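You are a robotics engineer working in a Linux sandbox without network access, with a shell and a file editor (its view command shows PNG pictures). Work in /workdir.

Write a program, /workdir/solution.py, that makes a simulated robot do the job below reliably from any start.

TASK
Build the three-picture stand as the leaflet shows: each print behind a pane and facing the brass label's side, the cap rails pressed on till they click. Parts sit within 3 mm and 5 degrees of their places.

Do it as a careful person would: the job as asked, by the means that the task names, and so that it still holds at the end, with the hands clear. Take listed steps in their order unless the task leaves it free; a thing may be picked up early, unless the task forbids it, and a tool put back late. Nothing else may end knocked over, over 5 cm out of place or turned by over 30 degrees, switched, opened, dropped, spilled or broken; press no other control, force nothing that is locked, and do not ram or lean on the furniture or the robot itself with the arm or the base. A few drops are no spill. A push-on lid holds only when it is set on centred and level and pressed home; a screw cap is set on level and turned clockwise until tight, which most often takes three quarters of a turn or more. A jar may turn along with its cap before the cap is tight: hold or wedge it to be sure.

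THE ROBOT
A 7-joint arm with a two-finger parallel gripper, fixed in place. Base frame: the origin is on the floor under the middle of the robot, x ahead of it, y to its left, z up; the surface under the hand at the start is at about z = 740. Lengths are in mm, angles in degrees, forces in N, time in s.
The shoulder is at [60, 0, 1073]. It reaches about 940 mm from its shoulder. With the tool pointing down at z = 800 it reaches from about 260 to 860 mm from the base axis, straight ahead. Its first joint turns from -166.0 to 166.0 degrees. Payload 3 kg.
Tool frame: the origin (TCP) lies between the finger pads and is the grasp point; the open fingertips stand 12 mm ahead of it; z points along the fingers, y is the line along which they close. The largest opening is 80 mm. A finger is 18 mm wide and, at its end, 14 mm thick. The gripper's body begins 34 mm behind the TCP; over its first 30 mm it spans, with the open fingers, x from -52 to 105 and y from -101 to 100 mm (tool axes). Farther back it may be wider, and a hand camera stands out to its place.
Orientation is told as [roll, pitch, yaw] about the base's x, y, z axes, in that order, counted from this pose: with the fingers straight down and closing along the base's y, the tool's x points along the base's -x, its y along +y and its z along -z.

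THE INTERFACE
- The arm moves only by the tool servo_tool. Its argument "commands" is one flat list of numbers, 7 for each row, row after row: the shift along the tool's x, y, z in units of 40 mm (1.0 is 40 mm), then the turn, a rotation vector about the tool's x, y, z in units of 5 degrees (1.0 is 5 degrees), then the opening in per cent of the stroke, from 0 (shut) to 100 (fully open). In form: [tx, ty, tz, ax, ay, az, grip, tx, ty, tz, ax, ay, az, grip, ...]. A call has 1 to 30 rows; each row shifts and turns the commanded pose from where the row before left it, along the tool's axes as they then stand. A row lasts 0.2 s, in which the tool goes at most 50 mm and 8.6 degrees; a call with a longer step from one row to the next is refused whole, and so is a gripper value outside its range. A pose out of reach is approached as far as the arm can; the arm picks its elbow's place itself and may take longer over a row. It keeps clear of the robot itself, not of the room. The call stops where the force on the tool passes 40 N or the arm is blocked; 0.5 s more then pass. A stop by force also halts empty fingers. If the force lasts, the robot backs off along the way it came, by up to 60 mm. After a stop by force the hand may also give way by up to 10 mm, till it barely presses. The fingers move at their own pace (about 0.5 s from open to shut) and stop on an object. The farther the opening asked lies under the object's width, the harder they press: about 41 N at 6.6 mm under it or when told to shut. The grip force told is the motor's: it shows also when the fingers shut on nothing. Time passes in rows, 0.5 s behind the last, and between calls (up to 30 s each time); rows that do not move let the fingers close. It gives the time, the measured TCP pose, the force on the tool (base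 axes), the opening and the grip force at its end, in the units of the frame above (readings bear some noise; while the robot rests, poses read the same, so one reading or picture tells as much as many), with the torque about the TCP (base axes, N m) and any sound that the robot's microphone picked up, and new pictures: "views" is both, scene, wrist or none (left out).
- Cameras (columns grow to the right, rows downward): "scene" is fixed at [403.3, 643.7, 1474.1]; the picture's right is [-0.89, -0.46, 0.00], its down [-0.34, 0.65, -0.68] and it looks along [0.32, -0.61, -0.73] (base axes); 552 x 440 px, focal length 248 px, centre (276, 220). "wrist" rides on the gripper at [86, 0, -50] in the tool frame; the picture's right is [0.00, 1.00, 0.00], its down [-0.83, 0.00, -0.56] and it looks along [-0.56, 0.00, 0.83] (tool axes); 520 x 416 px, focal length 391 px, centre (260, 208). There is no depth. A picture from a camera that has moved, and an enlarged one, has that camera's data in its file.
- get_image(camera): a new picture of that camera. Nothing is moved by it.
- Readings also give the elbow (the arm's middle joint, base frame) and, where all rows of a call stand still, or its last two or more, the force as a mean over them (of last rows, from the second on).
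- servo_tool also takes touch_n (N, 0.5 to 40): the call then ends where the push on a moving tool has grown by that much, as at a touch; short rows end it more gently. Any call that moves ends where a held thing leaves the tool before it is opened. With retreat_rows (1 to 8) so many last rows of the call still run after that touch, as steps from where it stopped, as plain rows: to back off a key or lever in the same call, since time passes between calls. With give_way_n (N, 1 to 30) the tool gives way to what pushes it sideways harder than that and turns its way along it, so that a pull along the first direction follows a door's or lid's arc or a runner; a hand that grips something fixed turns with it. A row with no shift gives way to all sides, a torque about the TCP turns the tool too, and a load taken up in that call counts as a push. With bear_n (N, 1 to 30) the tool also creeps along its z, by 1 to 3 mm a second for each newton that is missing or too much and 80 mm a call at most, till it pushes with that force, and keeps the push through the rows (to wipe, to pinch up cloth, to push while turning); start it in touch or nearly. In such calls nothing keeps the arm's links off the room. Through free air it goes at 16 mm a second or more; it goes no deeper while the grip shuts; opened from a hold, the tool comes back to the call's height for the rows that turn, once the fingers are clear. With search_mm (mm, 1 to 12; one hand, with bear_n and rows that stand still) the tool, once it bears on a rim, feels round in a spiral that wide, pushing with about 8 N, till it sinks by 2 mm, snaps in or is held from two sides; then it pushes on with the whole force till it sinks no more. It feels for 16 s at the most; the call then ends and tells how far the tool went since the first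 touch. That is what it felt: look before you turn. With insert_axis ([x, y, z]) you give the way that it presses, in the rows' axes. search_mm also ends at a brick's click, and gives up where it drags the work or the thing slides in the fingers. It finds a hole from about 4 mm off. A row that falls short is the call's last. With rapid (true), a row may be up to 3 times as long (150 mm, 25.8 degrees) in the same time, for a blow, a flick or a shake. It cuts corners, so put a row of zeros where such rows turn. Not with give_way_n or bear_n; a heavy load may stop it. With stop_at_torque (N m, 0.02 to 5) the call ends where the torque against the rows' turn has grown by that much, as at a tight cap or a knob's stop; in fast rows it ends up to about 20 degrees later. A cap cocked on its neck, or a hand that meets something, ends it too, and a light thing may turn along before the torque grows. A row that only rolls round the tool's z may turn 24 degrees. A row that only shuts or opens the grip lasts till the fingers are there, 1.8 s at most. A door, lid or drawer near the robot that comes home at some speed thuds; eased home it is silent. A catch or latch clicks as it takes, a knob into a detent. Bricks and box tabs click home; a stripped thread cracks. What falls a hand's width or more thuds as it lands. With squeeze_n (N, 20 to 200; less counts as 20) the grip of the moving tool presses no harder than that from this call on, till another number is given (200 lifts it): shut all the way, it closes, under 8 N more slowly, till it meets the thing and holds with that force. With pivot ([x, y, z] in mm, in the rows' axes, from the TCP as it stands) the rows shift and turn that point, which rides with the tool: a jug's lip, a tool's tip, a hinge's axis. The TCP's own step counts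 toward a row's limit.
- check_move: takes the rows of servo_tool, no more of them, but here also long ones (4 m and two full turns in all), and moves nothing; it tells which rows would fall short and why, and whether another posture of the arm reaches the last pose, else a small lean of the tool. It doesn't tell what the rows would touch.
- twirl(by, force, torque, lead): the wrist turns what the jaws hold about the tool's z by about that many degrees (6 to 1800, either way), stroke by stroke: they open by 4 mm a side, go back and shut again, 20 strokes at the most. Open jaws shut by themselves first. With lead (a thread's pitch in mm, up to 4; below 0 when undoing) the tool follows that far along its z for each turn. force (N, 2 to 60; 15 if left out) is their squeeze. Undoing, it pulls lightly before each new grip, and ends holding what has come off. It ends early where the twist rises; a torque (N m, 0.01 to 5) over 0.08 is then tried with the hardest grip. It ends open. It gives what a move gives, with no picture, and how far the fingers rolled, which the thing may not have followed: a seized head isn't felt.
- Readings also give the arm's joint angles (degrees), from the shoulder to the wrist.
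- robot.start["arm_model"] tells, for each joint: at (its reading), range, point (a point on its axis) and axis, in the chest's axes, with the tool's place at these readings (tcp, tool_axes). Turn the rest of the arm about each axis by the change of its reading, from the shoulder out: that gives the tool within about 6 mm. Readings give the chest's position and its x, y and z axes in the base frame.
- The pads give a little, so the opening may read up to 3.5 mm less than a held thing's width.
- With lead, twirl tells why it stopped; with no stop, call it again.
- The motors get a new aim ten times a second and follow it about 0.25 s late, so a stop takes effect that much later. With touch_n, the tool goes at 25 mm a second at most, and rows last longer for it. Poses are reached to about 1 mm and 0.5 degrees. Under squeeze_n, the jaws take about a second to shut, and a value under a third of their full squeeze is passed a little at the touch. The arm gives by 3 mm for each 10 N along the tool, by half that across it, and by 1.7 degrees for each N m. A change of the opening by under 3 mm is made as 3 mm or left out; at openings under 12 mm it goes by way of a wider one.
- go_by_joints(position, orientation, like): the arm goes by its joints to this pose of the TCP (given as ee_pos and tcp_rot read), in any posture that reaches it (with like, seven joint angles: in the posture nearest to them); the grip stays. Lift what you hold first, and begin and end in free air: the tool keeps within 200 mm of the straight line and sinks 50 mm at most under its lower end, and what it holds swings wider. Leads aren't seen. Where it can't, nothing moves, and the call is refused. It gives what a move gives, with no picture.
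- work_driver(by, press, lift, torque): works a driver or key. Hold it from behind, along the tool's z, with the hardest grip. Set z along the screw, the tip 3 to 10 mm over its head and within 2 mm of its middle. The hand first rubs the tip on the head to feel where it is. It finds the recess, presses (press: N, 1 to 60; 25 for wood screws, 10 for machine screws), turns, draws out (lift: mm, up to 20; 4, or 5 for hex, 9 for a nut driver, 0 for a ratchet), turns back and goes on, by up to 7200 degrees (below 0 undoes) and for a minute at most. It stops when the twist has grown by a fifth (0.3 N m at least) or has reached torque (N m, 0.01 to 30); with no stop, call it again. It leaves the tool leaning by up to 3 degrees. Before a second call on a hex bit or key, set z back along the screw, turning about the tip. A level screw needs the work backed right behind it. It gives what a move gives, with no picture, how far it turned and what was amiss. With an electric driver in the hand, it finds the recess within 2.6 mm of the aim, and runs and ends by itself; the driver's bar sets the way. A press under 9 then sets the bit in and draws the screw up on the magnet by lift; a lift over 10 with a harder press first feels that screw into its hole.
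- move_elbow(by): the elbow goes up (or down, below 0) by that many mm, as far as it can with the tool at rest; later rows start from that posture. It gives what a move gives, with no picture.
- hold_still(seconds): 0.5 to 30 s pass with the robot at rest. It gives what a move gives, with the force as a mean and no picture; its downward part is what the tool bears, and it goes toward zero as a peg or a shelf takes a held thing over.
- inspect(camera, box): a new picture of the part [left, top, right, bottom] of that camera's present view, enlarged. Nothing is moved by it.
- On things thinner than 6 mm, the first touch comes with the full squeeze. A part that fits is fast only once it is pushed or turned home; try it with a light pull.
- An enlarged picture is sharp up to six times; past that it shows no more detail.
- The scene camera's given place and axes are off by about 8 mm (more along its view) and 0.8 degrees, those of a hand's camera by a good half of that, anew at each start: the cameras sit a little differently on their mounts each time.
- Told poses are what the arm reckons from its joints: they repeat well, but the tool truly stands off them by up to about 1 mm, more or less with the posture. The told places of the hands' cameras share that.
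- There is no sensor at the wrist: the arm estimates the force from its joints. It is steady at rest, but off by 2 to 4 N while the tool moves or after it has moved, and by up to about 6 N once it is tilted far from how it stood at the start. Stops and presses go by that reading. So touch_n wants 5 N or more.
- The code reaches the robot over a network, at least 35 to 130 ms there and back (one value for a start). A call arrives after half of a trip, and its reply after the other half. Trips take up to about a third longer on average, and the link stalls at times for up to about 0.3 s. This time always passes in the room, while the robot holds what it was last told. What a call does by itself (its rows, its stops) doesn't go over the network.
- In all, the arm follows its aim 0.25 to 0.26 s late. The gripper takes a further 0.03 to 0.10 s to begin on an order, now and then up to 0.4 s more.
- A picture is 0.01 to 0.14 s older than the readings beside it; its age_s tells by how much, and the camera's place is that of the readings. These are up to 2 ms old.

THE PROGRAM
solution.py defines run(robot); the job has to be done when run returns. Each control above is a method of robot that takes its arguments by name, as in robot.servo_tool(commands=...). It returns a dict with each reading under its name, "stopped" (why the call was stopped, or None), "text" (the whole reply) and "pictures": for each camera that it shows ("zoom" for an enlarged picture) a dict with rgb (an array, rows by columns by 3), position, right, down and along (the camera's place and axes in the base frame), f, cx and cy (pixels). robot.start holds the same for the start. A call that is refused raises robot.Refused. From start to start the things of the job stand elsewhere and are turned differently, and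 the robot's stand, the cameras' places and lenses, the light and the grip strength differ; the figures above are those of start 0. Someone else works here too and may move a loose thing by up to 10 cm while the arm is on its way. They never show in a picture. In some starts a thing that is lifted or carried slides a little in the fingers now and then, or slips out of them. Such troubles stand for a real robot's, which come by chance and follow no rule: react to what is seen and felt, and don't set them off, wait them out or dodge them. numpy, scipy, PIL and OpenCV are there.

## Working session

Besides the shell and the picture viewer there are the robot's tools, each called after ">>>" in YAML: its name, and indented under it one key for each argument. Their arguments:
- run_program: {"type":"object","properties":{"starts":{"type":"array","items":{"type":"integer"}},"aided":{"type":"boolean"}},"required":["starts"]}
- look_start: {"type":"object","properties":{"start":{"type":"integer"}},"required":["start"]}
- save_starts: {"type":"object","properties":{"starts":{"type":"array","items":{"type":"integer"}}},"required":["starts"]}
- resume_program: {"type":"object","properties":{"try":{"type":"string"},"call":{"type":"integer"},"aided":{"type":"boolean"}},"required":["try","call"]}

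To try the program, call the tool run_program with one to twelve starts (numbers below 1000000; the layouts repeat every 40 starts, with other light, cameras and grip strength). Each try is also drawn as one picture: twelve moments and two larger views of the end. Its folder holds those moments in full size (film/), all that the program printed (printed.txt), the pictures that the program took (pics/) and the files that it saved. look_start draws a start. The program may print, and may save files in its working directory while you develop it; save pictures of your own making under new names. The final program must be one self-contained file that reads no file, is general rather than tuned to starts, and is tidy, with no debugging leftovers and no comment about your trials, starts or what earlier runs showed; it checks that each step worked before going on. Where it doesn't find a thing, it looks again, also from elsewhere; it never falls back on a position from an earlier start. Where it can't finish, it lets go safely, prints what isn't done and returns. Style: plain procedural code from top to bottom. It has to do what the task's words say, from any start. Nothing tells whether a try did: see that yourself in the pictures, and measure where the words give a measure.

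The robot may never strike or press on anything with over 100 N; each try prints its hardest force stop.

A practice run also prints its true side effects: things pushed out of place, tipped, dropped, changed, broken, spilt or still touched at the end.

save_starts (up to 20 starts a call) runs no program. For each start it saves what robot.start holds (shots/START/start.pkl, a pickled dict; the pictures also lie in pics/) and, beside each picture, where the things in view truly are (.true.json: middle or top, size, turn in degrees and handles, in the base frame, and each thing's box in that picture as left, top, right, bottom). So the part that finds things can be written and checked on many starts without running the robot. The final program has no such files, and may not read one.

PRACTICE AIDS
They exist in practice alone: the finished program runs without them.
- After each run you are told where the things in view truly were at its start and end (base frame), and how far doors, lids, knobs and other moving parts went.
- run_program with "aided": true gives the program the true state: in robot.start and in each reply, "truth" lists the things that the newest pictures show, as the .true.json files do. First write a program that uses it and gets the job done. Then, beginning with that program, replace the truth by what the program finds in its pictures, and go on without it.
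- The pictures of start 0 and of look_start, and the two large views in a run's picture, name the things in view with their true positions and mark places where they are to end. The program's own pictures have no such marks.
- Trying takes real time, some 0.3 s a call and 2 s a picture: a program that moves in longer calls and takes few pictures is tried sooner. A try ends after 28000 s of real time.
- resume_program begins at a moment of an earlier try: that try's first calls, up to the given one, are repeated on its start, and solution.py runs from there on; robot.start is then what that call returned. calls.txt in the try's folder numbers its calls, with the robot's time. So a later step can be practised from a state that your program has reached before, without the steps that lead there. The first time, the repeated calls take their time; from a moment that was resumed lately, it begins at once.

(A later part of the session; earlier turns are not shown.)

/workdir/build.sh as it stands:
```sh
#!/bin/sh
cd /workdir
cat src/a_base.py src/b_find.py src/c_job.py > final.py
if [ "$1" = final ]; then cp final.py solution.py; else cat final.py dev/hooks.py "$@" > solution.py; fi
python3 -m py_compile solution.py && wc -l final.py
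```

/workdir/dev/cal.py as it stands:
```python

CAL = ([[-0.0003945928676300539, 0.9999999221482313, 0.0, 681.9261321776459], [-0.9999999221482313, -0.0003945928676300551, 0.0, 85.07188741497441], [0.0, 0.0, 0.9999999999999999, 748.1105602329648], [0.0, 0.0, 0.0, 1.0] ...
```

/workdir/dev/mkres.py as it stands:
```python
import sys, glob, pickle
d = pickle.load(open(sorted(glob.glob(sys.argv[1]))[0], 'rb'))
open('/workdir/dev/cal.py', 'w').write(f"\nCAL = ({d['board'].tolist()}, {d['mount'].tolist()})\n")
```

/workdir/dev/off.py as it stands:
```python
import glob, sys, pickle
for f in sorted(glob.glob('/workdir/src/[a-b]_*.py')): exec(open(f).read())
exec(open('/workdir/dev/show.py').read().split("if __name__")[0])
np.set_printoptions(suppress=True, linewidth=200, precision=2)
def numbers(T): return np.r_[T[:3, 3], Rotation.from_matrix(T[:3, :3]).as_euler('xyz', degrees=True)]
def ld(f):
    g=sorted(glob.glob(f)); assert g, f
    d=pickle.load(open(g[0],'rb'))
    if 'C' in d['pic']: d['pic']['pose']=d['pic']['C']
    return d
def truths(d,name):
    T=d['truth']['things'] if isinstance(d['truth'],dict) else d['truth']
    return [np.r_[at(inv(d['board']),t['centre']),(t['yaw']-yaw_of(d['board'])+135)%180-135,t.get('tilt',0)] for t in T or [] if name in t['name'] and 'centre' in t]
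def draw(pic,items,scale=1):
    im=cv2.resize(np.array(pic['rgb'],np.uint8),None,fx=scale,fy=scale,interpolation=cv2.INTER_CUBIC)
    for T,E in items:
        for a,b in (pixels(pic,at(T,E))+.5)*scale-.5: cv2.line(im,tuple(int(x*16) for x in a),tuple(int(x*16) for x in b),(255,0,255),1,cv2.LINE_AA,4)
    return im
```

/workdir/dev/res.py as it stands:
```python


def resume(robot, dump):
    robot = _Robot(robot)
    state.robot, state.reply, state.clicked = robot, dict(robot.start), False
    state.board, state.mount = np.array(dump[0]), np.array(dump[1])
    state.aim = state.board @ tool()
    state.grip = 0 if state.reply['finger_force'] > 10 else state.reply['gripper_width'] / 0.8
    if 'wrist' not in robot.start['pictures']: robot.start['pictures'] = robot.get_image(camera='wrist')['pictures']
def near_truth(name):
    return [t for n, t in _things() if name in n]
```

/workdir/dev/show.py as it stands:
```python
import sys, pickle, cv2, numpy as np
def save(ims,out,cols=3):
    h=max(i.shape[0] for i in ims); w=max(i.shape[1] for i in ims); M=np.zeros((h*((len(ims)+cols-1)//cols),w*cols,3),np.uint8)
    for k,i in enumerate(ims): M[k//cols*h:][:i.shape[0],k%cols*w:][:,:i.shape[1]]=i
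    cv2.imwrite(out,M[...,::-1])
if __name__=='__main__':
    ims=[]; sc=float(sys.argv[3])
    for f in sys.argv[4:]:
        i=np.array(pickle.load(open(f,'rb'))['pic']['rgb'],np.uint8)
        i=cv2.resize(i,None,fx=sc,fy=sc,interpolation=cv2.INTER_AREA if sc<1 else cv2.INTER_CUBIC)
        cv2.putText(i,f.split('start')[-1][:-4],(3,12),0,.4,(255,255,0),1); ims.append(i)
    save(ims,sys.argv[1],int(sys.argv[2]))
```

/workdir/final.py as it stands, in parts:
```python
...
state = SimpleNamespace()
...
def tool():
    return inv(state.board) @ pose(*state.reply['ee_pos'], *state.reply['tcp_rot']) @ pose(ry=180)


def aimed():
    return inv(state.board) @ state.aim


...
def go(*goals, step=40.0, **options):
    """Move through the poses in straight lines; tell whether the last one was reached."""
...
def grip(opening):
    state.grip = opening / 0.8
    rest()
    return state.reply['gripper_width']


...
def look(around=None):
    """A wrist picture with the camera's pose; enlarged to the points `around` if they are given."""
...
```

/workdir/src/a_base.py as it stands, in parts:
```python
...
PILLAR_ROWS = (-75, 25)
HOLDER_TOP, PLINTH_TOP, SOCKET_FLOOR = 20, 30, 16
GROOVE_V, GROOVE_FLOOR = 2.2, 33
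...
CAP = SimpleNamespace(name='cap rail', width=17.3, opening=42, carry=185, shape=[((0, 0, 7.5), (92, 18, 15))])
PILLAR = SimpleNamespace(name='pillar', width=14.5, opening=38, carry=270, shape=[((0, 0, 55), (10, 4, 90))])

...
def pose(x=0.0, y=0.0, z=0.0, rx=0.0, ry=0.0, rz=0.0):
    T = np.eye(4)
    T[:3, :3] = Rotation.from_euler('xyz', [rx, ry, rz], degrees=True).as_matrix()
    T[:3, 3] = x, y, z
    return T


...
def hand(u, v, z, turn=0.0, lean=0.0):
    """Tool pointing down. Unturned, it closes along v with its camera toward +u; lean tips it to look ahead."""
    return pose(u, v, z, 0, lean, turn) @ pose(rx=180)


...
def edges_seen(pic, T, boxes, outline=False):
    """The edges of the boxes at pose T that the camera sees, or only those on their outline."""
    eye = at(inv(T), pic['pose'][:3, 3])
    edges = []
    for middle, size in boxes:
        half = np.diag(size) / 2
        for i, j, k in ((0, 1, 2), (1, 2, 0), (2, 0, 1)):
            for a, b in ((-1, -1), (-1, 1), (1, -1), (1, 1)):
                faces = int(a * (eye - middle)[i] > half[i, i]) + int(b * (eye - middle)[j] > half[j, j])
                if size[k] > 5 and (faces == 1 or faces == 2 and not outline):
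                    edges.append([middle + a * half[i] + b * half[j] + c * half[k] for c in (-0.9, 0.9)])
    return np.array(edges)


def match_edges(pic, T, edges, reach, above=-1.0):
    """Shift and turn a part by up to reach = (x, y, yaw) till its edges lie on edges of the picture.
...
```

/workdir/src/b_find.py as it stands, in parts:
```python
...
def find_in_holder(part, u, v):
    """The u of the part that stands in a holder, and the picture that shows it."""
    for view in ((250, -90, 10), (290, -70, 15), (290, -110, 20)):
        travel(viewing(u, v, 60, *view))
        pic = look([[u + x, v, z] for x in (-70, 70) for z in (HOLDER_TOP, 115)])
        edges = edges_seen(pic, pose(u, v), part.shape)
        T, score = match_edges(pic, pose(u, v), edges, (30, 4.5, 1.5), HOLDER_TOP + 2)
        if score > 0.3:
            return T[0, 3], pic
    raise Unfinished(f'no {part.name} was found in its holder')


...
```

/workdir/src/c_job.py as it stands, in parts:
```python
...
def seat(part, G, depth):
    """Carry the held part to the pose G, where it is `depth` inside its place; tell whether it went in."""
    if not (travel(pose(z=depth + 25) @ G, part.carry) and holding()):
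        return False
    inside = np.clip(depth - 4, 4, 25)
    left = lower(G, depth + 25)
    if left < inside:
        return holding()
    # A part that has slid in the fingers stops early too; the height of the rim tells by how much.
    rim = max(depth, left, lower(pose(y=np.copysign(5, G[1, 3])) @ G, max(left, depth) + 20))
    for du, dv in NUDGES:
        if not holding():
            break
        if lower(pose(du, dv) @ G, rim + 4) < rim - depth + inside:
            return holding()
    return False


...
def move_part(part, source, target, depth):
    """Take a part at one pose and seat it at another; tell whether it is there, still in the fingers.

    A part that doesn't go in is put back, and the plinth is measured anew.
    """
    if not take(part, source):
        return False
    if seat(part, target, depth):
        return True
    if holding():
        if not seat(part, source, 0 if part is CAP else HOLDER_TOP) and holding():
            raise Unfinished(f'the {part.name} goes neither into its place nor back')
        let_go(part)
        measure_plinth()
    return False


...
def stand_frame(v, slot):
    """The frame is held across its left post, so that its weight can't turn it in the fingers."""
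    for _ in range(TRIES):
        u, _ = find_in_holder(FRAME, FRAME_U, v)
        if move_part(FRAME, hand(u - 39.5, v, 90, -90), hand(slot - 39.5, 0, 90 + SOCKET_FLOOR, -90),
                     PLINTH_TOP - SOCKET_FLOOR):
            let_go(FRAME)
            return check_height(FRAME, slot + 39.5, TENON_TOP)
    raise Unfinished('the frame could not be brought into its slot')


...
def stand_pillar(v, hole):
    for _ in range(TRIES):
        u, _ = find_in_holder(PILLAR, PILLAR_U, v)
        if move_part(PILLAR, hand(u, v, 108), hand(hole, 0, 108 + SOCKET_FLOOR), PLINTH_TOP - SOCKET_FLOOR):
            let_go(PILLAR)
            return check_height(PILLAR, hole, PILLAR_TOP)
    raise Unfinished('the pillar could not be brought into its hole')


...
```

```bash
cd /workdir && python3 - <<'E'
s=open('src/a_base.py').read()
s=s.replace("width=14.5, opening=38, carry=270, shape=[((0, 0, 55), (10, 4, 90))]","width=11.3, opening=38, carry=260, shape=[((0, 0, 58), (12, 1, 82))]")
s=s.replace("if size[k] > 5 and","if size[k] > 12 and")
s=s.replace("HOLDER_TOP, PLINTH_TOP, SOCKET_FLOOR = 20, 30, 16","HOLDER_TOP, PLINTH_TOP, SOCKET_FLOOR, SOCKET_DEPTH = 20, 30, 16, 14")
open('src/a_base.py','w').write(s)
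s=open('src/c_job.py').read()
s=s.replace("inside = np.clip(depth - 4, 4, 25)","inside = np.clip(depth / 2, 4, 25)")
s=s.replace("0 if part is CAP else HOLDER_TOP","0 if part is CAP else SOCKET_DEPTH")
s=s.replace("""hand(slot - 39.5, 0, 90 + SOCKET_FLOOR, -90),
                     PLINTH_TOP - SOCKET_FLOOR):""","hand(slot - 39.5, 0, 90 + SOCKET_FLOOR, -90), SOCKET_DEPTH):")
s=s.replace("hand(u, v, 108), hand(hole, 0, 108 + SOCKET_FLOOR), PLINTH_TOP - SOCKET_FLOOR","hand(u, v, 94), hand(hole, 0, 94 + SOCKET_FLOOR), SOCKET_DEPTH")
open('src/c_job.py','w').write(s)
s=open('src/b_find.py').read()
s=s.replace("(30, 4.5, 1.5), HOLDER_TOP + 2)","(6 if part is PILLAR else 30, 4.5, 1.5), HOLDER_TOP + 2)")
open('src/b_find.py','w').write(s)
E
./build.sh; python3 - <<'E'
exec(open('/workdir/dev/off.py').read())
for f in sorted(glob.glob('/workdir/runs/019_start*/d*pillar.pkl')+glob.glob('/workdir/runs/019_start0/d03[6-7]*')):
    d=ld(f); p=d['pic']
    for v in PILLAR_ROWS:
        e=edges_seen(p,pose(375,v),PILLAR.shape); T,s=match_edges(p,pose(375,v),e,(6,4.5,1.5),22)
        print(f[-28:],v,len(e),numbers(T),round(s,2),[t[:2] for t in truths(d,'pillar')])
E
```

```text
716 final.py
s/019_start0/d026_pillar.pkl -75 2 [374.84 -71.8    0.     0.     0.    -3.6 ] 0.68 [array([375.06,  25.22]), array([375.1 , -74.78])]
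s/019_start0/d026_pillar.pkl 25 2 [374.69  31.01   0.     0.     0.    -1.9 ] 0.45 [array([375.06,  25.22]), array([375.1 , -74.78])]
s/019_start0/d036_plinth.pkl -75 2 [372.65 -72.     0.     0.     0.     0.95] 0.05 [array([375.1 ,  25.92]), array([316.32, -49.25])]
s/019_start0/d036_plinth.pkl 25 2 [375.15  32.11   0.     0.     0.    -0.15] 0.77 [array([375.1 ,  25.92]), array([316.32, -49.25])]
s/019_start0/d037_plinth.pkl -75 3 [381.  -73.    0.    0.    0.    2.1] 0.06 [array([375.1 ,  25.92]), array([316.32, -49.25])]
s/019_start0/d037_plinth.pkl 25 3 [374.43  27.62   0.     0.     0.    -3.3 ] 0.77 [array([375.1 ,  25.92]), array([316.32, -49.25])]
s/019_start2/d025_pillar.pkl -75 2 [375.36 -72.34   0.     0.     0.     3.6 ] 0.62 [array([375.73,  25.63]), array([375.82, -74.78])]
s/019_start2/d025_pillar.pkl 25 2 [375.32  27.19   0.     0.     0.    -1.9 ] 0.35 [array([375.73,  25.63]), array([375.82, -74.78])]
s/019_start2/d026_pillar.pkl -75 2 [366.49 -82.18   0.     0.     0.     3.6 ] 0.0 [array([375.73,  25.63]), array([-169.42,    0.39])]
s/019_start2/d026_pillar.pkl 25 2 [375.11  28.15   0.     0.     0.     2.1 ] 0.67 [array([375.73,  25.63]), array([-169.42,    0.39])]
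s/019_start5/d027_pillar.pkl -75 2 [374.47 -72.51   0.     0.     0.     0.85] 0.69 [array([376.44,  25.  ]), array([376.23, -75.41])]
s/019_start5/d027_pillar.pkl 25 2 [374.28  32.13   0.     0.     0.    -2.4 ] 0.38 [array([376.44,  25.  ]), array([376.23, -75.41])]
s/019_start5/d028_pillar.pkl -75 2 [366.49 -82.18   0.     0.     0.     3.6 ] 0.0 [array([376.44,  25.  ]), array([-168.08,    0.71])]
s/019_start5/d028_pillar.pkl 25 2 [374.82  27.35   0.     0.     0.     0.6 ] 0.74 [array([376.44,  25.  ]), array([-168.08,    0.71])]
```

>>> run_program:
  starts: [1,11,41,18,7,16,3,4]
  aided: true

```text
start 1: the program ran to its end; ended at 584 s after 352 calls; force stops 0; side effects: none; picture: runs/024_start1/film.png
truly, at the start (base frame, mm): grooved gilt frame middle [719.0, 394.0, 808.0], turned -45.0 degrees; red flower print middle [268.0, 692.0, 799.0], turned -45.0 degrees; acrylic pane middle [268.0, 847.0, 799.0], turned -45.0 degrees; grooved gilt frame middle [641.0, 316.0, 808.0], turned -45.0 degrees; blue flower print middle [190.0, 614.0, 799.0], turned -45.0 degrees; acrylic pane middle [190.0, 770.0, 799.0], turned -45.0 degrees; grooved gilt frame middle [564.0, 238.0, 808.0], turned -45.0 degrees; yellow flower print middle [345.0, 770.0, 799.0], turned -45.0 degrees; acrylic pane middle [112.0, 692.0, 799.0], turned -45.0 degrees; brass pillar middle [776.0, 295.0, 810.0], turned -45.0 degrees; brass pillar middle [705.0, 224.0, 810.0], turned -45.0 degrees; cap rail middle [302.0, 528.0, 756.0], turned -41.0 degrees; cap rail middle [402.0, 408.0, 756.0], turned -141.0 degrees; cap rail middle [479.0, 351.0, 756.0], turned -43.0 degrees
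truly, at the end (base frame, mm): grooved gilt frame middle [421.0, 615.0, 824.0], turned -45.0 degrees; red flower print middle [423.0, 617.0, 832.0], turned -45.0 degrees; acrylic pane middle [563.0, 469.0, 832.0], turned -45.0 degrees; grooved gilt frame middle [493.0, 543.0, 824.0], turned -45.0 degrees; blue flower print middle [495.0, 544.0, 832.0], turned -45.0 degrees; acrylic pane middle [491.0, 541.0, 832.0], turned -45.0 degrees; grooved gilt frame middle [565.0, 471.0, 824.0], turned -45.0 degrees; yellow flower print middle [567.0, 472.0, 832.0], turned -45.0 degrees; acrylic pane middle [419.0, 614.0, 832.0], turned -45.0 degrees; brass pillar middle [613.0, 422.0, 826.0], turned -45.0 degrees; brass pillar middle [372.0, 663.0, 826.0], turned -45.0 degrees; cap rail middle [421.0, 615.0, 883.0], turned -45.0 degrees; cap rail middle [493.0, 543.0, 883.0], turned -45.0 degrees; cap rail middle [565.0, 471.0, 883.0], turned -45.0 degrees; mantel job board middle [454.0, 503.0, 754.0], turned -45.0 degrees; walnut plinth middle [493.0, 543.0, 764.0], turned -45.0 degrees
The stand is built.
t212 sheet lower 18.41
t217 sheet lower 18.81
t249 sheet lower 15.81
t412 frame drag_clear None

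start 11: the program ran to its end; ended at 537 s after 327 calls; force stops 0; side effects: none; picture: runs/024_start11/film.png
truly, at the start (base frame, mm): grooved gilt frame middle [613.0, 359.0, 808.0], turned -45.0 degrees; red flower print middle [161.0, 656.0, 799.0], turned -45.0 degrees; acrylic pane middle [161.0, 812.0, 799.0], turned -45.0 degrees; grooved gilt frame middle [535.0, 281.0, 808.0], turned -45.0 degrees; blue flower print middle [84.0, 579.0, 799.0], turned -45.0 degrees; acrylic pane middle [84.0, 734.0, 799.0], turned -45.0 degrees; grooved gilt frame middle [457.0, 203.0, 808.0], turned -45.0 degrees; yellow flower print middle [239.0, 734.0, 799.0], turned -45.0 degrees; acrylic pane middle [6.0, 656.0, 799.0], turned -45.0 degrees; brass pillar middle [670.0, 260.0, 810.0], turned -45.0 degrees; brass pillar middle [599.0, 189.0, 810.0], turned -45.0 degrees; cap rail middle [209.0, 481.0, 756.0], turned 7.0 degrees; cap rail middle [284.0, 404.0, 756.0], turned -48.0 degrees; cap rail middle [373.0, 316.0, 756.0], turned -43.0 degrees; walnut plinth middle [387.0, 507.0, 764.0], turned -45.0 degrees; mantel job board middle [348.0, 468.0, 754.0], turned -45.0 degrees
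truly, at the end (base frame, mm): grooved gilt frame middle [316.0, 579.0, 824.0], turned -44.0 degrees; red flower print middle [318.0, 581.0, 832.0], turned -44.0 degrees; acrylic pane middle [460.0, 435.0, 832.0], turned -44.0 degrees; grooved gilt frame middle [389.0, 508.0, 824.0], turned -44.0 degrees; blue flower print middle [391.0, 510.0, 832.0], turned -44.0 degrees; acrylic pane middle [387.0, 507.0, 832.0], turned -45.0 degrees; grooved gilt frame middle [462.0, 436.0, 824.0], turned -44.0 degrees; yellow flower print middle [463.0, 438.0, 832.0], turned -44.0 degrees; acrylic pane middle [315.0, 578.0, 832.0], turned -44.0 degrees; brass pillar middle [283.0, 401.0, 810.0], turned -47.0 degrees; brass pillar middle [267.0, 627.0, 826.0], turned -44.0 degrees; cap rail middle [316.0, 579.0, 883.0], turned 136.0 degrees; cap rail middle [389.0, 508.0, 883.0], turned -44.0 degrees; cap rail middle [462.0, 436.0, 883.0], turned -44.0 degrees; mantel job board middle [348.0, 468.0, 754.0], turned -45.0 degrees; walnut plinth middle [389.0, 508.0, 764.0], turned -44.0 degrees
The stand is built.
t506 pillar lower 14.45
t509 pillar lower 14.65
t511 pillar lower 14.55

start 41: the program ran to its end; ended at 271 s after 180 calls; force stops 0; side effects: none; picture: runs/024_start41/film.png
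truly, at the start (base frame, mm): grooved gilt frame middle [719.0, 394.0, 808.0], turned -45.0 degrees; red flower print middle [268.0, 692.0, 799.0], turned -45.0 degrees; acrylic pane middle [268.0, 847.0, 799.0], turned -45.0 degrees; grooved gilt frame middle [641.0, 316.0, 808.0], turned -45.0 degrees; blue flower print middle [190.0, 614.0, 799.0], turned -45.0 degrees; acrylic pane middle [190.0, 770.0, 799.0], turned -45.0 degrees; grooved gilt frame middle [564.0, 238.0, 808.0], turned -45.0 degrees; yellow flower print middle [345.0, 770.0, 799.0], turned -45.0 degrees; acrylic pane middle [112.0, 692.0, 799.0], turned -45.0 degrees; brass pillar middle [776.0, 295.0, 810.0], turned -45.0 degrees; brass pillar middle [705.0, 224.0, 810.0], turned -45.0 degrees; cap rail middle [302.0, 528.0, 756.0], turned -41.0 degrees; cap rail middle [402.0, 408.0, 756.0], turned -141.0 degrees; cap rail middle [479.0, 351.0, 756.0], turned -43.0 degrees; mantel job board middle [454.0, 503.0, 754.0], turned -45.0 degrees
truly, at the end (base frame, mm): grooved gilt frame middle [421.0, 615.0, 824.0], turned -45.0 degrees; red flower print middle [423.0, 617.0, 832.0], turned -45.0 degrees; acrylic pane middle [268.0, 847.0, 799.0], turned -45.0 degrees; grooved gilt frame middle [493.0, 543.0, 824.0], turned -45.0 degrees; blue flower print middle [495.0, 544.0, 832.0], turned -45.0 degrees; acrylic pane middle [190.0, 770.0, 799.0], turned -45.0 degrees; grooved gilt frame middle [565.0, 470.0, 824.0], turned -45.0 degrees; yellow flower print middle [567.0, 472.0, 832.0], turned -45.0 degrees; acrylic pane middle [70.0, 847.0, 741.0], turned 22.0 degrees; cap rail middle [302.0, 528.0, 756.0], turned -41.0 degrees; cap rail middle [402.0, 408.0, 756.0], turned -141.0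 degrees; cap rail middle [479.0, 351.0, 756.0], turned -43.0 degrees; mantel job board middle [454.0, 503.0, 754.0], turned -45.0 degrees; walnut plinth middle [493.0, 542.0, 764.0], turned -45.0 degrees
Stopped: no sheet was found in its holder. Not done: panes, cap rails, pillars.
t257 sheet ['stopped in row 5: the held thing left the tool; the commande']
t257 sheet seat False

start 18: the program ran to its end; ended at 484 s after 311 calls; force stops 0; side effects: none; picture: runs/024_start18/film.png
truly, at the start (base frame, mm): grooved gilt frame middle [330.0, 687.0, 808.0], turned 0.0 degrees; red flower print middle [-200.0, 578.0, 799.0], turned 0.0 degrees; acrylic pane middle [-310.0, 688.0, 799.0], turned 0.0 degrees; grooved gilt frame middle [330.0, 577.0, 808.0], turned 0.0 degrees; blue flower print middle [-200.0, 468.0, 799.0], turned 0.0 degrees; acrylic pane middle [-310.0, 578.0, 799.0], turned 0.0 degrees; grooved gilt frame middle [330.0, 467.0, 808.0], turned 0.0 degrees; yellow flower print middle [-200.0, 688.0, 799.0], turned 0.0 degrees; acrylic pane middle [-310.0, 468.0, 799.0], turned 0.0 degrees; brass pillar middle [440.0, 657.0, 810.0], turned 0.0 degrees; brass pillar middle [440.0, 557.0, 810.0], turned 0.0 degrees; cap rail middle [-60.0, 487.0, 756.0], turned 4.0 degrees; cap rail middle [95.0, 492.0, 756.0], turned 108.0 degrees; cap rail middle [190.0, 487.0, 756.0], turned 2.0 degrees
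truly, at the end (base frame, mm): grooved gilt frame middle [-32.0, 634.0, 830.0], turned 0.0 degrees; red flower print middle [-30.0, 636.0, 838.0], turned 0.0 degrees; acrylic pane middle [171.0, 631.0, 838.0], turned 0.0 degrees; grooved gilt frame middle [68.0, 634.0, 830.0], turned 0.0 degrees; blue flower print middle [69.0, 636.0, 838.0], turned 0.0 degrees; acrylic pane middle [69.0, 631.0, 838.0], turned 0.0 degrees; grooved gilt frame middle [170.0, 633.0, 830.0], turned 0.0 degrees; yellow flower print middle [171.0, 635.0, 838.0], turned 0.0 degrees; acrylic pane middle [-30.0, 632.0, 838.0], turned 0.0 degrees; brass pillar middle [235.0, 632.0, 826.0], turned -2.0 degrees; brass pillar middle [467.0, 512.0, 758.0], turned -23.0 degrees; cap rail middle [-23.0, 634.0, 888.0], turned 0.0 degrees; cap rail middle [77.0, 634.0, 888.0], turned 180.0 degrees; cap rail middle [179.0, 633.0, 888.0], turned -1.0 degrees; mantel job board middle [65.0, 577.0, 754.0], turned 0.0 degrees; walnut plinth middle [65.0, 634.0, 764.0], turned 0.0 degrees
The stand is built.
t212 sheet lower 12.77
t435 pillar lower 13.27
t439 pillar lower 13.57
t459 pillar ['heard: thud']

start 7: the program ran to its end; ended at 237 s after 157 calls; force stops 0; side effects: none; picture: runs/024_start7/film.png
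truly, at the start (base frame, mm): grooved gilt frame middle [648.0, 394.0, 808.0], turned -45.0 degrees; red flower print middle [197.0, 692.0, 799.0], turned -45.0 degrees; acrylic pane middle [197.0, 847.0, 799.0], turned -45.0 degrees; grooved gilt frame middle [571.0, 316.0, 808.0], turned -45.0 degrees; blue flower print middle [119.0, 614.0, 799.0], turned -45.0 degrees; acrylic pane middle [119.0, 770.0, 799.0], turned -45.0 degrees; grooved gilt frame middle [493.0, 238.0, 808.0], turned -45.0 degrees; yellow flower print middle [275.0, 770.0, 799.0], turned -45.0 degrees; acrylic pane middle [41.0, 692.0, 799.0], turned -45.0 degrees; brass pillar middle [705.0, 295.0, 810.0], turned -45.0 degrees; brass pillar middle [634.0, 224.0, 810.0], turned -45.0 degrees; cap rail middle [218.0, 533.0, 756.0], turned 84.0 degrees; cap rail middle [324.0, 421.0, 756.0], turned -125.0 degrees; cap rail middle [408.0, 351.0, 756.0], turned -43.0 degrees
truly, at the end (base frame, mm): grooved gilt frame middle [350.0, 614.0, 824.0], turned -45.0 degrees; red flower print middle [352.0, 616.0, 832.0], turned -45.0 degrees; acrylic pane middle [197.0, 847.0, 799.0], turned -45.0 degrees; grooved gilt frame middle [422.0, 543.0, 824.0], turned -45.0 degrees; blue flower print middle [423.0, 545.0, 832.0], turned -45.0 degrees; acrylic pane middle [119.0, 770.0, 799.0], turned -45.0 degrees; grooved gilt frame middle [494.0, 470.0, 824.0], turned -45.0 degrees; yellow flower print middle [350.0, 556.0, 788.0], turned -45.0 degrees; acrylic pane middle [41.0, 692.0, 799.0], turned -45.0 degrees; brass pillar middle [705.0, 295.0, 810.0], turned -45.0 degrees; brass pillar middle [634.0, 224.0, 810.0], turned -45.0 degrees; cap rail middle [218.0, 533.0, 756.0], turned 84.0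 degrees; cap rail middle [324.0, 421.0, 756.0], turned -125.0 degrees; cap rail middle [408.0, 351.0, 756.0], turned -43.0 degrees; mantel job board middle [383.0, 503.0, 754.0], turned -45.0 degrees; walnut plinth middle [422.0, 542.0, 764.0], turned -45.0 degrees
Stopped: no sheet was found in its holder. Not done: prints, panes, cap rails, pillars.
t223 sheet ['heard: thud', 'stopped in row 12: the held thing left the tool; the command']
t223 sheet seat False

start 16: the program ran to its end; ended at 462 s after 296 calls; force stops 0; side effects: none; picture: runs/024_start16/film.png
truly, at the start (base frame, mm): grooved gilt frame middle [637.0, -180.0, 808.0], turned -90.0 degrees; red flower print middle [528.0, 350.0, 799.0], turned -90.0 degrees; acrylic pane middle [638.0, 460.0, 799.0], turned -90.0 degrees; grooved gilt frame middle [527.0, -180.0, 808.0], turned -90.0 degrees; blue flower print middle [418.0, 350.0, 799.0], turned -90.0 degrees; acrylic pane middle [528.0, 460.0, 799.0], turned -90.0 degrees; grooved gilt frame middle [417.0, -180.0, 808.0], turned -90.0 degrees; yellow flower print middle [638.0, 350.0, 799.0], turned -90.0 degrees; acrylic pane middle [418.0, 460.0, 799.0], turned -90.0 degrees; brass pillar middle [607.0, -290.0, 810.0], turned -90.0 degrees; brass pillar middle [507.0, -290.0, 810.0], turned -90.0 degrees; cap rail middle [434.0, 218.0, 756.0], turned 87.0 degrees; cap rail middle [437.0, 85.0, 756.0], turned -93.0 degrees; cap rail middle [437.0, -40.0, 756.0], turned -88.0 degrees; mantel job board middle [527.0, 85.0, 754.0], turned -90.0 degrees; walnut plinth middle [582.0, 85.0, 764.0], turned -90.0 degrees
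truly, at the end (base frame, mm): grooved gilt frame middle [582.0, 187.0, 824.0], turned -90.0 degrees; red flower print middle [585.0, 187.0, 832.0], turned -90.0 degrees; acrylic pane middle [580.0, -16.0, 832.0], turned -90.0 degrees; grooved gilt frame middle [582.0, 85.0, 824.0], turned -90.0 degrees; blue flower print middle [584.0, 84.0, 832.0], turned -90.0 degrees; acrylic pane middle [580.0, 85.0, 832.0], turned -90.0 degrees; grooved gilt frame middle [582.0, -17.0, 824.0], turned -90.0 degrees; yellow flower print middle [584.0, -16.0, 832.0], turned -90.0 degrees; acrylic pane middle [580.0, 187.0, 832.0], turned -90.0 degrees; brass pillar middle [582.0, -85.0, 826.0], turned -90.0 degrees; brass pillar middle [582.0, 255.0, 826.0], turned -90.0 degrees; cap rail middle [582.0, 187.0, 883.0], turned 90.0 degrees; cap rail middle [582.0, 85.0, 883.0], turned -90.0 degrees; cap rail middle [582.0, -17.0, 883.0], turned -90.0 degrees; mantel job board middle [527.0, 85.0, 754.0], turned -90.0 degrees; walnut plinth middle [582.0, 85.0, 764.0], turned -90.0 degrees
The stand is built.
t260 sheet lower 65.91
t265 sheet lower 65.91

start 3: the program ran to its end; ended at 478 s after 319 calls; force stops 0; side effects: none; picture: runs/024_start3/film.png
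truly, at the start (base frame, mm): grooved gilt frame middle [578.0, 323.0, 808.0], turned -45.0 degrees; red flower print middle [126.0, 621.0, 799.0], turned -45.0 degrees; acrylic pane middle [126.0, 777.0, 799.0], turned -45.0 degrees; grooved gilt frame middle [500.0, 245.0, 808.0], turned -45.0 degrees; blue flower print middle [48.0, 543.0, 799.0], turned -45.0 degrees; acrylic pane middle [48.0, 699.0, 799.0], turned -45.0 degrees; grooved gilt frame middle [422.0, 168.0, 808.0], turned -45.0 degrees; yellow flower print middle [204.0, 699.0, 799.0], turned -45.0 degrees; acrylic pane middle [-29.0, 621.0, 799.0], turned -45.0 degrees; brass pillar middle [634.0, 224.0, 810.0], turned -45.0 degrees; brass pillar middle [564.0, 153.0, 810.0], turned -45.0 degrees; cap rail middle [161.0, 457.0, 756.0], turned -41.0 degrees; cap rail middle [258.0, 359.0, 756.0], turned 133.0 degrees; cap rail middle [337.0, 281.0, 756.0], turned -43.0 degrees; mantel job board middle [313.0, 433.0, 754.0], turned -45.0 degrees; walnut plinth middle [351.0, 472.0, 764.0], turned -45.0 degrees
truly, at the end (base frame, mm): grooved gilt frame middle [279.0, 544.0, 824.0], turned -45.0 degrees; red flower print middle [281.0, 545.0, 832.0], turned -45.0 degrees; acrylic pane middle [422.0, 398.0, 832.0], turned -45.0 degrees; grooved gilt frame middle [351.0, 471.0, 824.0], turned -45.0 degrees; blue flower print middle [354.0, 473.0, 832.0], turned -45.0 degrees; acrylic pane middle [350.0, 469.0, 832.0], turned -45.0 degrees; grooved gilt frame middle [424.0, 399.0, 824.0], turned -45.0 degrees; yellow flower print middle [426.0, 400.0, 832.0], turned -45.0 degrees; acrylic pane middle [277.0, 542.0, 832.0], turned -45.0 degrees; brass pillar middle [471.0, 352.0, 826.0], turned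 -45.0 degrees; brass pillar middle [231.0, 592.0, 826.0], turned -46.0 degrees; cap rail middle [279.0, 544.0, 883.0], turned -45.0 degrees; cap rail middle [351.0, 471.0, 883.0], turned 135.0 degrees; cap rail middle [424.0, 399.0, 883.0], turned -45.0 degrees; mantel job board middle [313.0, 433.0, 754.0], turned -45.0 degrees; walnut plinth middle [351.0, 472.0, 764.0], turned -45.0 degrees
The stand is built.
t381 frame take False

start 4: the program ran to its end; ended at 477 s after 296 calls; force stops 0; side effects: none; picture: runs/024_start4/film.png
truly, at the start (base frame, mm): grooved gilt frame middle [719.0, 252.0, 808.0], turned -45.0 degrees; red flower print middle [268.0, 550.0, 799.0], turned -45.0 degrees; acrylic pane middle [268.0, 706.0, 799.0], turned -45.0 degrees; grooved gilt frame middle [641.0, 175.0, 808.0], turned -45.0 degrees; blue flower print middle [190.0, 473.0, 799.0], turned -45.0 degrees; acrylic pane middle [190.0, 628.0, 799.0], turned -45.0 degrees; grooved gilt frame middle [564.0, 97.0, 808.0], turned -45.0 degrees; yellow flower print middle [345.0, 628.0, 799.0], turned -45.0 degrees; acrylic pane middle [112.0, 550.0, 799.0], turned -45.0 degrees; brass pillar middle [776.0, 153.0, 810.0], turned -45.0 degrees; brass pillar middle [705.0, 83.0, 810.0], turned -45.0 degrees; cap rail middle [302.0, 387.0, 756.0], turned -41.0 degrees; cap rail middle [397.0, 272.0, 756.0], turned -118.0 degrees; cap rail middle [479.0, 210.0, 756.0], turned -43.0 degrees; mantel job board middle [454.0, 362.0, 754.0], turned -45.0 degrees; walnut plinth middle [493.0, 401.0, 764.0], turned -45.0 degrees
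truly, at the end (base frame, mm): grooved gilt frame middle [421.0, 473.0, 824.0], turned -45.0 degrees; red flower print middle [423.0, 475.0, 832.0], turned -45.0 degrees; acrylic pane middle [563.0, 327.0, 832.0], turned -45.0 degrees; grooved gilt frame middle [493.0, 400.0, 824.0], turned -45.0 degrees; blue flower print middle [495.0, 402.0, 832.0], turned -45.0 degrees; acrylic pane middle [491.0, 399.0, 832.0], turned -45.0 degrees; grooved gilt frame middle [565.0, 329.0, 824.0], turned -45.0 degrees; yellow flower print middle [567.0, 330.0, 832.0], turned -45.0 degrees; acrylic pane middle [419.0, 471.0, 832.0], turned -45.0 degrees; brass pillar middle [613.0, 281.0, 826.0], turned -45.0 degrees; brass pillar middle [373.0, 521.0, 826.0], turned -45.0 degrees; cap rail middle [421.0, 473.0, 883.0], turned -45.0 degrees; cap rail middle [493.0, 400.0, 883.0], turned -45.0 degrees; cap rail middle [565.0, 329.0, 883.0], turned -45.0 degrees; mantel job board middle [454.0, 362.0, 754.0], turned -45.0 degrees; walnut plinth middle [493.0, 401.0, 764.0], turned -45.0 degrees
The stand is built.
```

```bash
cd /workdir; echo 11; grep -B3 -A40 ">> stand_pillar" runs/024_start11/log.txt | cut -c1-190 | head -40; echo 18; grep -B3 -A40 ">> stand_pillar" runs/024_start18/log.txt | cut -c1-190 | head -40; grep -E "lower|take" runs/024_start18/log.txt | cut -c1-190 | head -20; echo 41; tail -14 runs/024_start41/log.txt | cut -c1-190; echo 7; tail -14 runs/024_start7/log.txt | cut -c1-190
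```

```text
11
[446 #274]    press_cap 102 -> None tool [102.1   0.1 178.3   0.1   0.1  -0.1] F [ 1.1 -1.  -1.5] w 41.6
[451 #278]    check_height cap rail 102 141 -> None 
[451 #278]    close_frame 102 -> None 
[451 #278] >> stand_pillar -75 -170
[456 #281]    match_edges [375. -75.   0.   0.   0.   0.] -> ([375.2 -72.6   0.    0.    0.   -3.6], 0.69) d026 truth brass pillar [374.8 -75.1  61.1  -0.    0. ]
[466 #286]    take pillar [375.2 -75.   94.   -0.    0.    0. ] -> True tool [374.9 -74.5 118.4  -0.   -0.1   0.1] F [-0.1 -1.7 -1.3] w 11.2
[477 #292]    lower [-170.    0.  110.   -0.    0.    0.] 39 -> -0.05 tool [-169.5    0.5  110.    -0.    -0.1    0.1] F [ 0.5 -0.5  2.7] w 11.2
[477 #292]    seat pillar [-170.    0.  110.   -0.    0.    0.] 14 -> True 
[485 #298]    check_height pillar -170 139 -> None 
[485 #298]    stand_pillar -75 -170 -> None 
[485 #298] >> stand_pillar 25 170
[490 #301]    match_edges [375.  25.   0.   0.   0.   0.] -> ([374.8  28.3   0.    0.    0.   -0.1], 0.75) d027 truth brass pillar [374.9  25.3  61.1  -0.    0. ]
[498 #305]    take pillar [374.8  25.   94.   -0.    0.    0. ] -> True tool [375.   25.3 119.1   0.2   0.   -0. ] F [-0.6 -1.2 -0.6] w 11.2
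[506 #309]    lower [170.   0. 110.  -0.   0.   0.] 39 -> 14.45 tool [169.9  -0.  124.5   0.2   0.   -0. ] F [ 0.6 -1.1  2.8] w 11.2
[509 #311]    lower [170.   5. 110.  -0.   0.   0.] 34.45 -> 14.65 tool [169.6   5.2 124.7   0.2   0.   -0. ] F [ 0.3 -0.8  3. ] w 11.2
[511 #313]    lower [170.   0. 110.  -0.   0.   0.] 18.65 -> 14.55 tool [170.   -0.  124.6   0.2   0.   -0. ] F [-0.7 -0.7  2.4] w 11.2
[514 #315]    lower [170.    0.7 110.   -0.    0.    0. ] 18.65 -> 0.85 tool [170.1   1.  110.9   0.2   0.   -0. ] F [ 0.6 -0.6  2.5] w 11.2
[514 #315]    seat pillar [170.   0. 110.  -0.   0.   0.] 14 -> True 
[522 #321]    check_height pillar 170 139 -> None 
[522 #321]    stand_pillar 25 170 -> None 
18
[409 #263]    press_cap 102 -> None tool [101.7  -1.  185.1   0.1   0.1  -0.1] F [-0.1  1.3 -0.8] w 42.0
[414 #267]    check_height cap rail 102 141 -> None 
[414 #267]    close_frame 102 -> None 
[414 #267] >> stand_pillar -75 -170
[418 #270]    match_edges [375. -75.   0.   0.   0.   0.] -> ([374.8 -72.7   0.    0.    0.    3.6], 0.59) d025 truth brass pillar [374.5 -75.3  60.2  -0.    0. ]
[427 #274]    take pillar [374.8 -75.   94.   -0.    0.    0. ] -> True tool [374.3 -75.  117.9   0.3  -0.1  -0. ] F [ 1.   1.7 -0.9] w 11.2
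[435 #277]    lower [-170.    0.  110.   -0.    0.    0.] 39 -> 13.27 tool [-170.8    0.   123.3    0.1    0.    -0. ] F [-1.1 -0.4  0.1] w 11.2
[439 #280]    lower [-170.    5.  110.   -0.    0.    0.] 34 -> 13.57 tool [-169.6    5.3  123.6    0.1    0.    -0. ] F [0.7 1.5 1.1] w 11.2
[443 #283]    lower [-170.    0.  110.   -0.    0.    0.] 18 -> -0.23 tool [-170.2    0.9  109.8    0.2    0.    -0. ] F [0.1 0.3 1.9] w 11.2
[443 #283]    seat pillar [-170.    0.  110.   -0.    0.    0.] 14 -> True 
[450 #289]    check_height pillar -170 139 -> None 
[450 #289]    stand_pillar -75 -170 -> None 
[450 #289] >> stand_pillar 25 170
[455 #292]    match_edges [375.  25.   0.   0.   0.   0.] -> ([375.1  27.2   0.    0.    0.    3.1], 0.68) d026 truth brass pillar [374.5  24.7  60.2  -0.    0. ]
[455 #293]       !! ['heard: thud']
[464 #297]    take pillar [375.1  25.   94.   -0.    0.    0. ] -> True tool [375.3  25.3 119.9  -0.   -0.2   0.2] F [ 1.2  2.1 -2.1] w 11.5
[475 #304]    lower [170.   0. 110.  -0.   0.   0.] 39 -> -1.63 tool [169.4  -0.2 108.4   0.2  -0.1   0.1] F [1.2 1.  0.8] w 11.2
[475 #304]    seat pillar [170.   0. 110.  -0.   0.   0.] 14 -> True 
[482 #310]    check_height pillar 170 139 -> None 
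[482 #310]    stand_pillar 25 170 -> None 
[46 #38]    take frame [ 225.1 -165.    90.    -0.     0.   -90. ] -> True tool [ 225.  -165.   114.8    0.1   -0.1  -89.8] F [ 1.7  0.4 -0.7] w 12.5
[56 #44]    lower [ 62.5   0.  106.   -0.    0.  -90. ] 39 -> -0.23 tool [ 62.    0.6 105.8   0.2   0.  -89.8] F [-0.5  1.8  1.4] w 12.5
[77 #59]    take frame [225.2 -55.   90.   -0.    0.  -90. ] -> True tool [225.  -55.6 114.6   0.    0.1 -90.1] F [-0.4 -0.2 -0.3] w 12.5
[84 #62]    lower [-39.5   0.  106.   -0.    0.  -90. ] 39 -> 0.37 tool [-39.6   0.3 106.4   0.1   0.  -89.8] F [0.9 1.8 2.5] w 12.5
[104 #78]    take frame [225.6  55.   90.   -0.    0.  -90. ] -> True tool [225.3  54.7 114.9   0.    0.1 -90. ] F [ 1.7  2.  -0.3] w 12.5
[112 #81]    lower [-141.5    0.   106.    -0.     0.   -90. ] 39 -> 0.17 tool [-141.8   -0.2  106.2    0.     0.2  -90. ] F [ 1.9 -0.4  2.2] w 12.5
[124 #90]    match_edges [-265. -165.    0.    0.    0.    0.] -> ([-265.1 -162.3    0.     0.     0.     0. ], 0.57) d013 truth blue flower print [-265.5 -164.1   49.2   -0.     2. ]
[124 #90]    flower_colour pic -265.15 -165 -> blue 
[134 #95]    take sheet [-265.1 -165.    90.    -0.     0.     0. ] -> True tool [-265.6 -165.2  115.3   -0.1    0.     0.1] F [-1.1  1.4  0.2] w 1.5
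[146 #100]    lower [  0.    2.2 123.   -0.    0.    0. ] 118 -> 0.57 tool [ -0.4   3.  123.6  -0.2   0.    0.1] F [-0.  -1.6  1.8] w 1.5
[158 #109]    match_edges [-265.  -55.    0.    0.    0.    0.] -> ([-265.   -52.7    0.     0.     0.     0. ], 0.58) d014 truth red flower print [-265.5  -54.1   49.2   -0.     2. ]
[158 #109]    flower_colour pic -264.97 -55 -> red 
[166 #113]    take sheet [-265.  -55.   90.   -0.    0.    0.] -> True tool [-264.9  -55.1  114.3    0.1    0.1   -0.1] F [-0.6 -0.6 -0.3] w 1.5
[178 #118]    lower [-102.     2.2  123.    -0.     0.     0. ] 118 -> -0.63 tool [-102.1    2.5  122.4    0.1    0.1   -0.1] F [-0.3  1.5  1.7] w 1.5
[190 #127]    match_edges [-265.   55.    0.    0.    0.    0.] -> ([-264.9   57.4    0.     0.     0.     0. ], 0.56) d015 truth yellow flower print [-265.4   55.9   49.2   -0.     2. ]
[190 #127]    flower_colour pic -264.86 55 -> yellow 
[200 #133]    take sheet [-264.9   55.    90.    -0.     0.     0. ] -> True tool [-264.9   54.4  114.7   -0.    -0.1    0.2] F [ 1.3  1.4 -1.6] w 1.0
[212 #137]    lower [102.    2.2 123.   -0.    0.    0. ] 118 -> 12.77 tool [102.1   2.9 135.8  -0.    0.    0.2] F [1.5 0.5 2.5] w 1.0
[235 #154]    take sheet [-375.8 -165.    90.    -0.     0.     0. ] -> True tool [-375.7 -165.3  116.    -0.     0.     0.2] F [0.3 0.5 0.9] w 1.5
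[245 #157]    lower [-102.    -2.2  150.    -0.     0.     0. ] 91 -> -1.93 tool [-102.2   -1.6  148.1   -0.    -0.1    0.2] F [1.2 1.2 1.3] w 1.5
41
[213 #146]    flower_colour pic -265.15 -165 -> yellow 
[222 #151]    take sheet [-265.1 -165.    90.    -0.     0.     0. ] -> True tool [-264.3 -165.3  115.    -0.     0.     0.2] F [-0.8 -1.1 -0.8] w 1.5
[234 #156]    lower [102.    2.2 123.   -0.    0.    0. ] 118 -> -0.10 tool [102.2   3.1 122.9   0.1   0.    0.2] F [-1.3 -0.9  4.1] w 1.5
[234 #156]    seat sheet [102.    2.2 123.   -0.    0.    0. ] 93 -> True 
[242 #162]    check_height sheet 102 133 -> None 
[242 #162]    slide_in_sheet -265 55 -> None 
[242 #162] >> slide_in_sheet -375 -165 -102
[247 #165]    match_edges [-375. -165.    0.    0.    0.    0.] -> ([-375.7 -161.9    0.     0.     0.     0.4], 0.60) d017 truth acrylic pane [-375.1 -163.6   50.    -0.     2. ]
[255 #169]    take sheet [-375.7 -165.    90.    -0.     0.     0. ] -> True tool [-375.6 -165.3  114.3    0.1    0.2    0.1] F [-0.6 -0.5  0. ] w 1.5
[255 #170]       !! ['stopped in row 5: the held thing left the tool; the commanded pose is now the measured one']
[257 #170]    seat sheet [-102.    -2.2  150.    -0.     0.     0. ] 66 -> False 
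[261 #173]    match_edges [-375. -165.    0.    0.    0.    0.] -> ([-367.5 -162.5    0.     0.     0.     0.3], 0.20) d018 truth acrylic pane [-375.1  -53.3   50.    -0.     2. ]
[264 #176]    match_edges [-375. -165.    0.    0.    0.    0.] -> ([-368.3 -161.8    0.     0.     0.     0.5], 0.21) d019 truth acrylic pane [-375.1  -53.3   50.    -0.     2. ]
[267 #179]    match_edges [-375. -165.    0.    0.    0.    0.] -> ([-389.1 -170.4    0.     0.     0.    -0.3], 0.19) d020 truth acrylic pane [-375.1  -53.3   50.    -0.     2. ]
7
[185 #123]    match_edges [-265.   55.    0.    0.    0.    0.] -> ([-264.4   57.     0.     0.     0.     0. ], 0.61) d015 truth yellow flower print [-263.7   58.1   49.6   -0.1    2. ]
[185 #123]    flower_colour pic -264.35 55 -> yellow 
[195 #129]    take sheet [-264.4   55.    92.    -0.    10.    -0. ] -> True tool [-264.6   54.5  116.6   -0.     9.8   -0.1] F [-1.1 -0.7  1.3] w 1.6
[204 #135]    lower [-265. -165.   92.   -0.   10.   -0.] 45 -> 0.62 tool [-265.5 -165.1   92.6   -0.    10.1   -0.1] F [-0.6 -0.7  0.9] w 1.6
[204 #135]    seat sheet [-265. -165.   92.   -0.   10.   -0.] 20 -> True 
[206 #137]    bring_nearer -264.35 55 -265 -> True 
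[210 #140]    match_edges [-265. -165.    0.    0.    0.    0.] -> ([-264.7 -166.2    0.     0.     0.    -0.1], 0.67) d016 truth yellow flower print [-264.6 -164.6   49.6   -0.1    0. ]
[210 #140]    flower_colour pic -264.70 -165 -> yellow 
[220 #146]    take sheet [-264.7 -165.    90.    -0.     0.     0. ] -> True tool [-264.4 -165.2  115.5    0.3    0.     0.1] F [-2.3 -1.3  2. ] w 1.6
[220 #147]       !! ['heard: thud', 'stopped in row 12: the held thing left the tool; the commanded pose is now the measured on']
[223 #147]    seat sheet [102.    2.2 123.   -0.    0.    0. ] 93 -> False 
[228 #150]    match_edges [-265. -165.    0.    0.    0.    0.] -> ([-245.9 -164.7    0.     0.     0.    -3.6], 0.19) d017 truth cap rail [-136.6 -149.9    6.6  -51.1    0. ]
[230 #153]    match_edges [-265. -165.    0.    0.    0.    0.] -> ([-294.6 -170.     0.     0.     0.    -1.3], 0.17) d018 truth acrylic pane [-374.2 -162.4   49.6   -0.1    2. ]
[234 #156]    match_edges [-265. -165.    0.    0.    0.    0.] -> ([-237.3 -159.2    0.     0.     0.     0.1], 0.07) d019 truth cap rail [-136.6 -149.9    6.6  -51.1    0. ]
```

View /workdir/runs/024_start18/film.png

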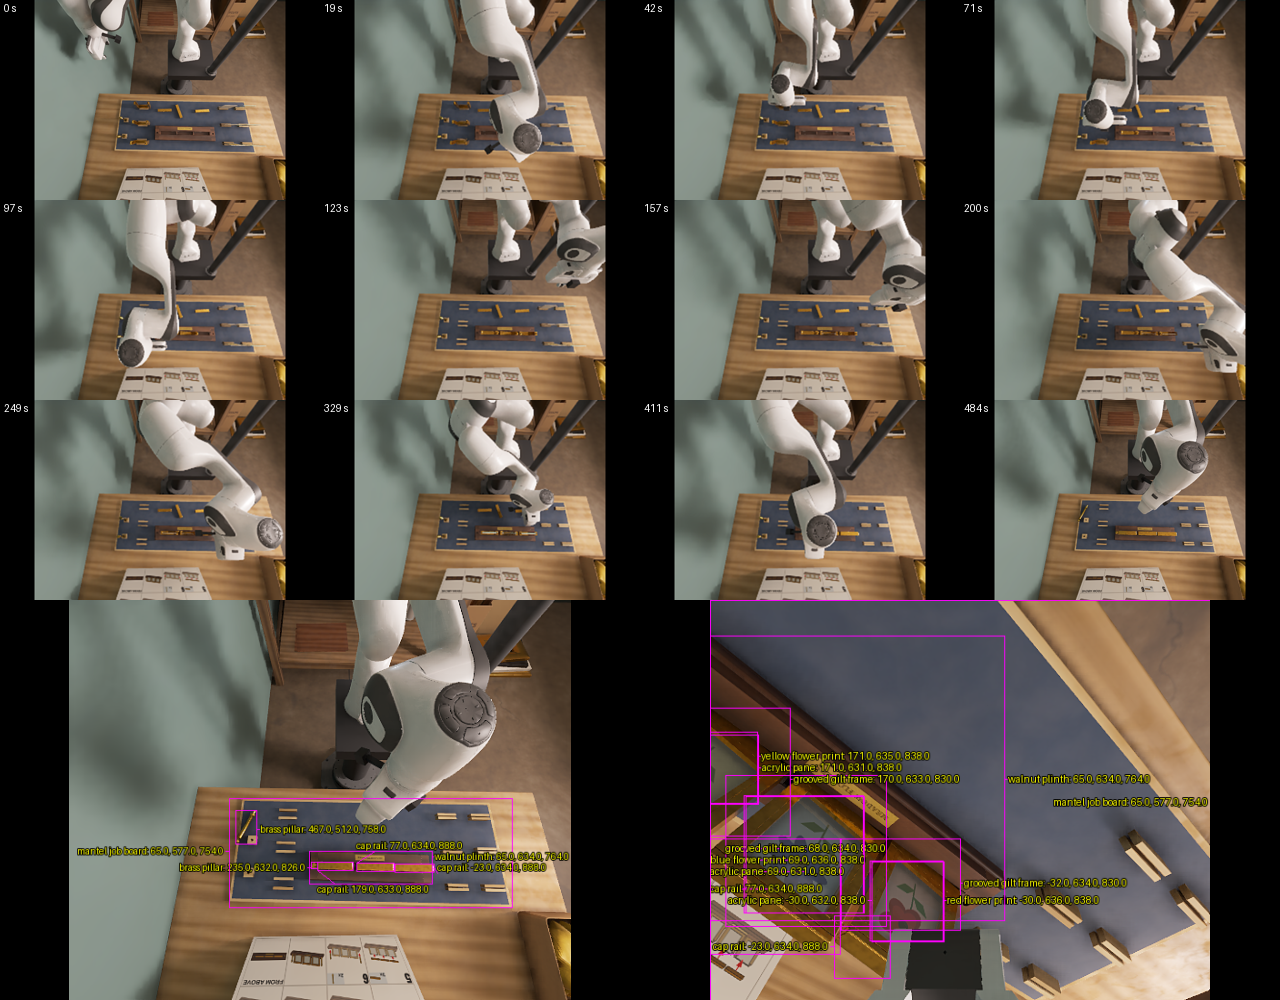

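```bash
cd /workdir && python3 dev/mkres.py 'runs/024_start11/d027*'; cat > dev/x.py <<'E'
def run(robot):
    resume(robot, CAL); _tag[0] = 'x'
    def tell(*a):
        look(); print(*a, state.reply['gripper_width'], numbers(tool() @ pose(rx=180)), max(near_truth('pillar'), key=lambda t: t[0]), state.reply['wrist_force'])
    tell('start')
    grip(38); tell('opened')
    go(aimed() @ pose(z=-45)); tell('up')
E
./build.sh dev/res.py dev/cal.py dev/x.py
```

```text
716 final.py
```

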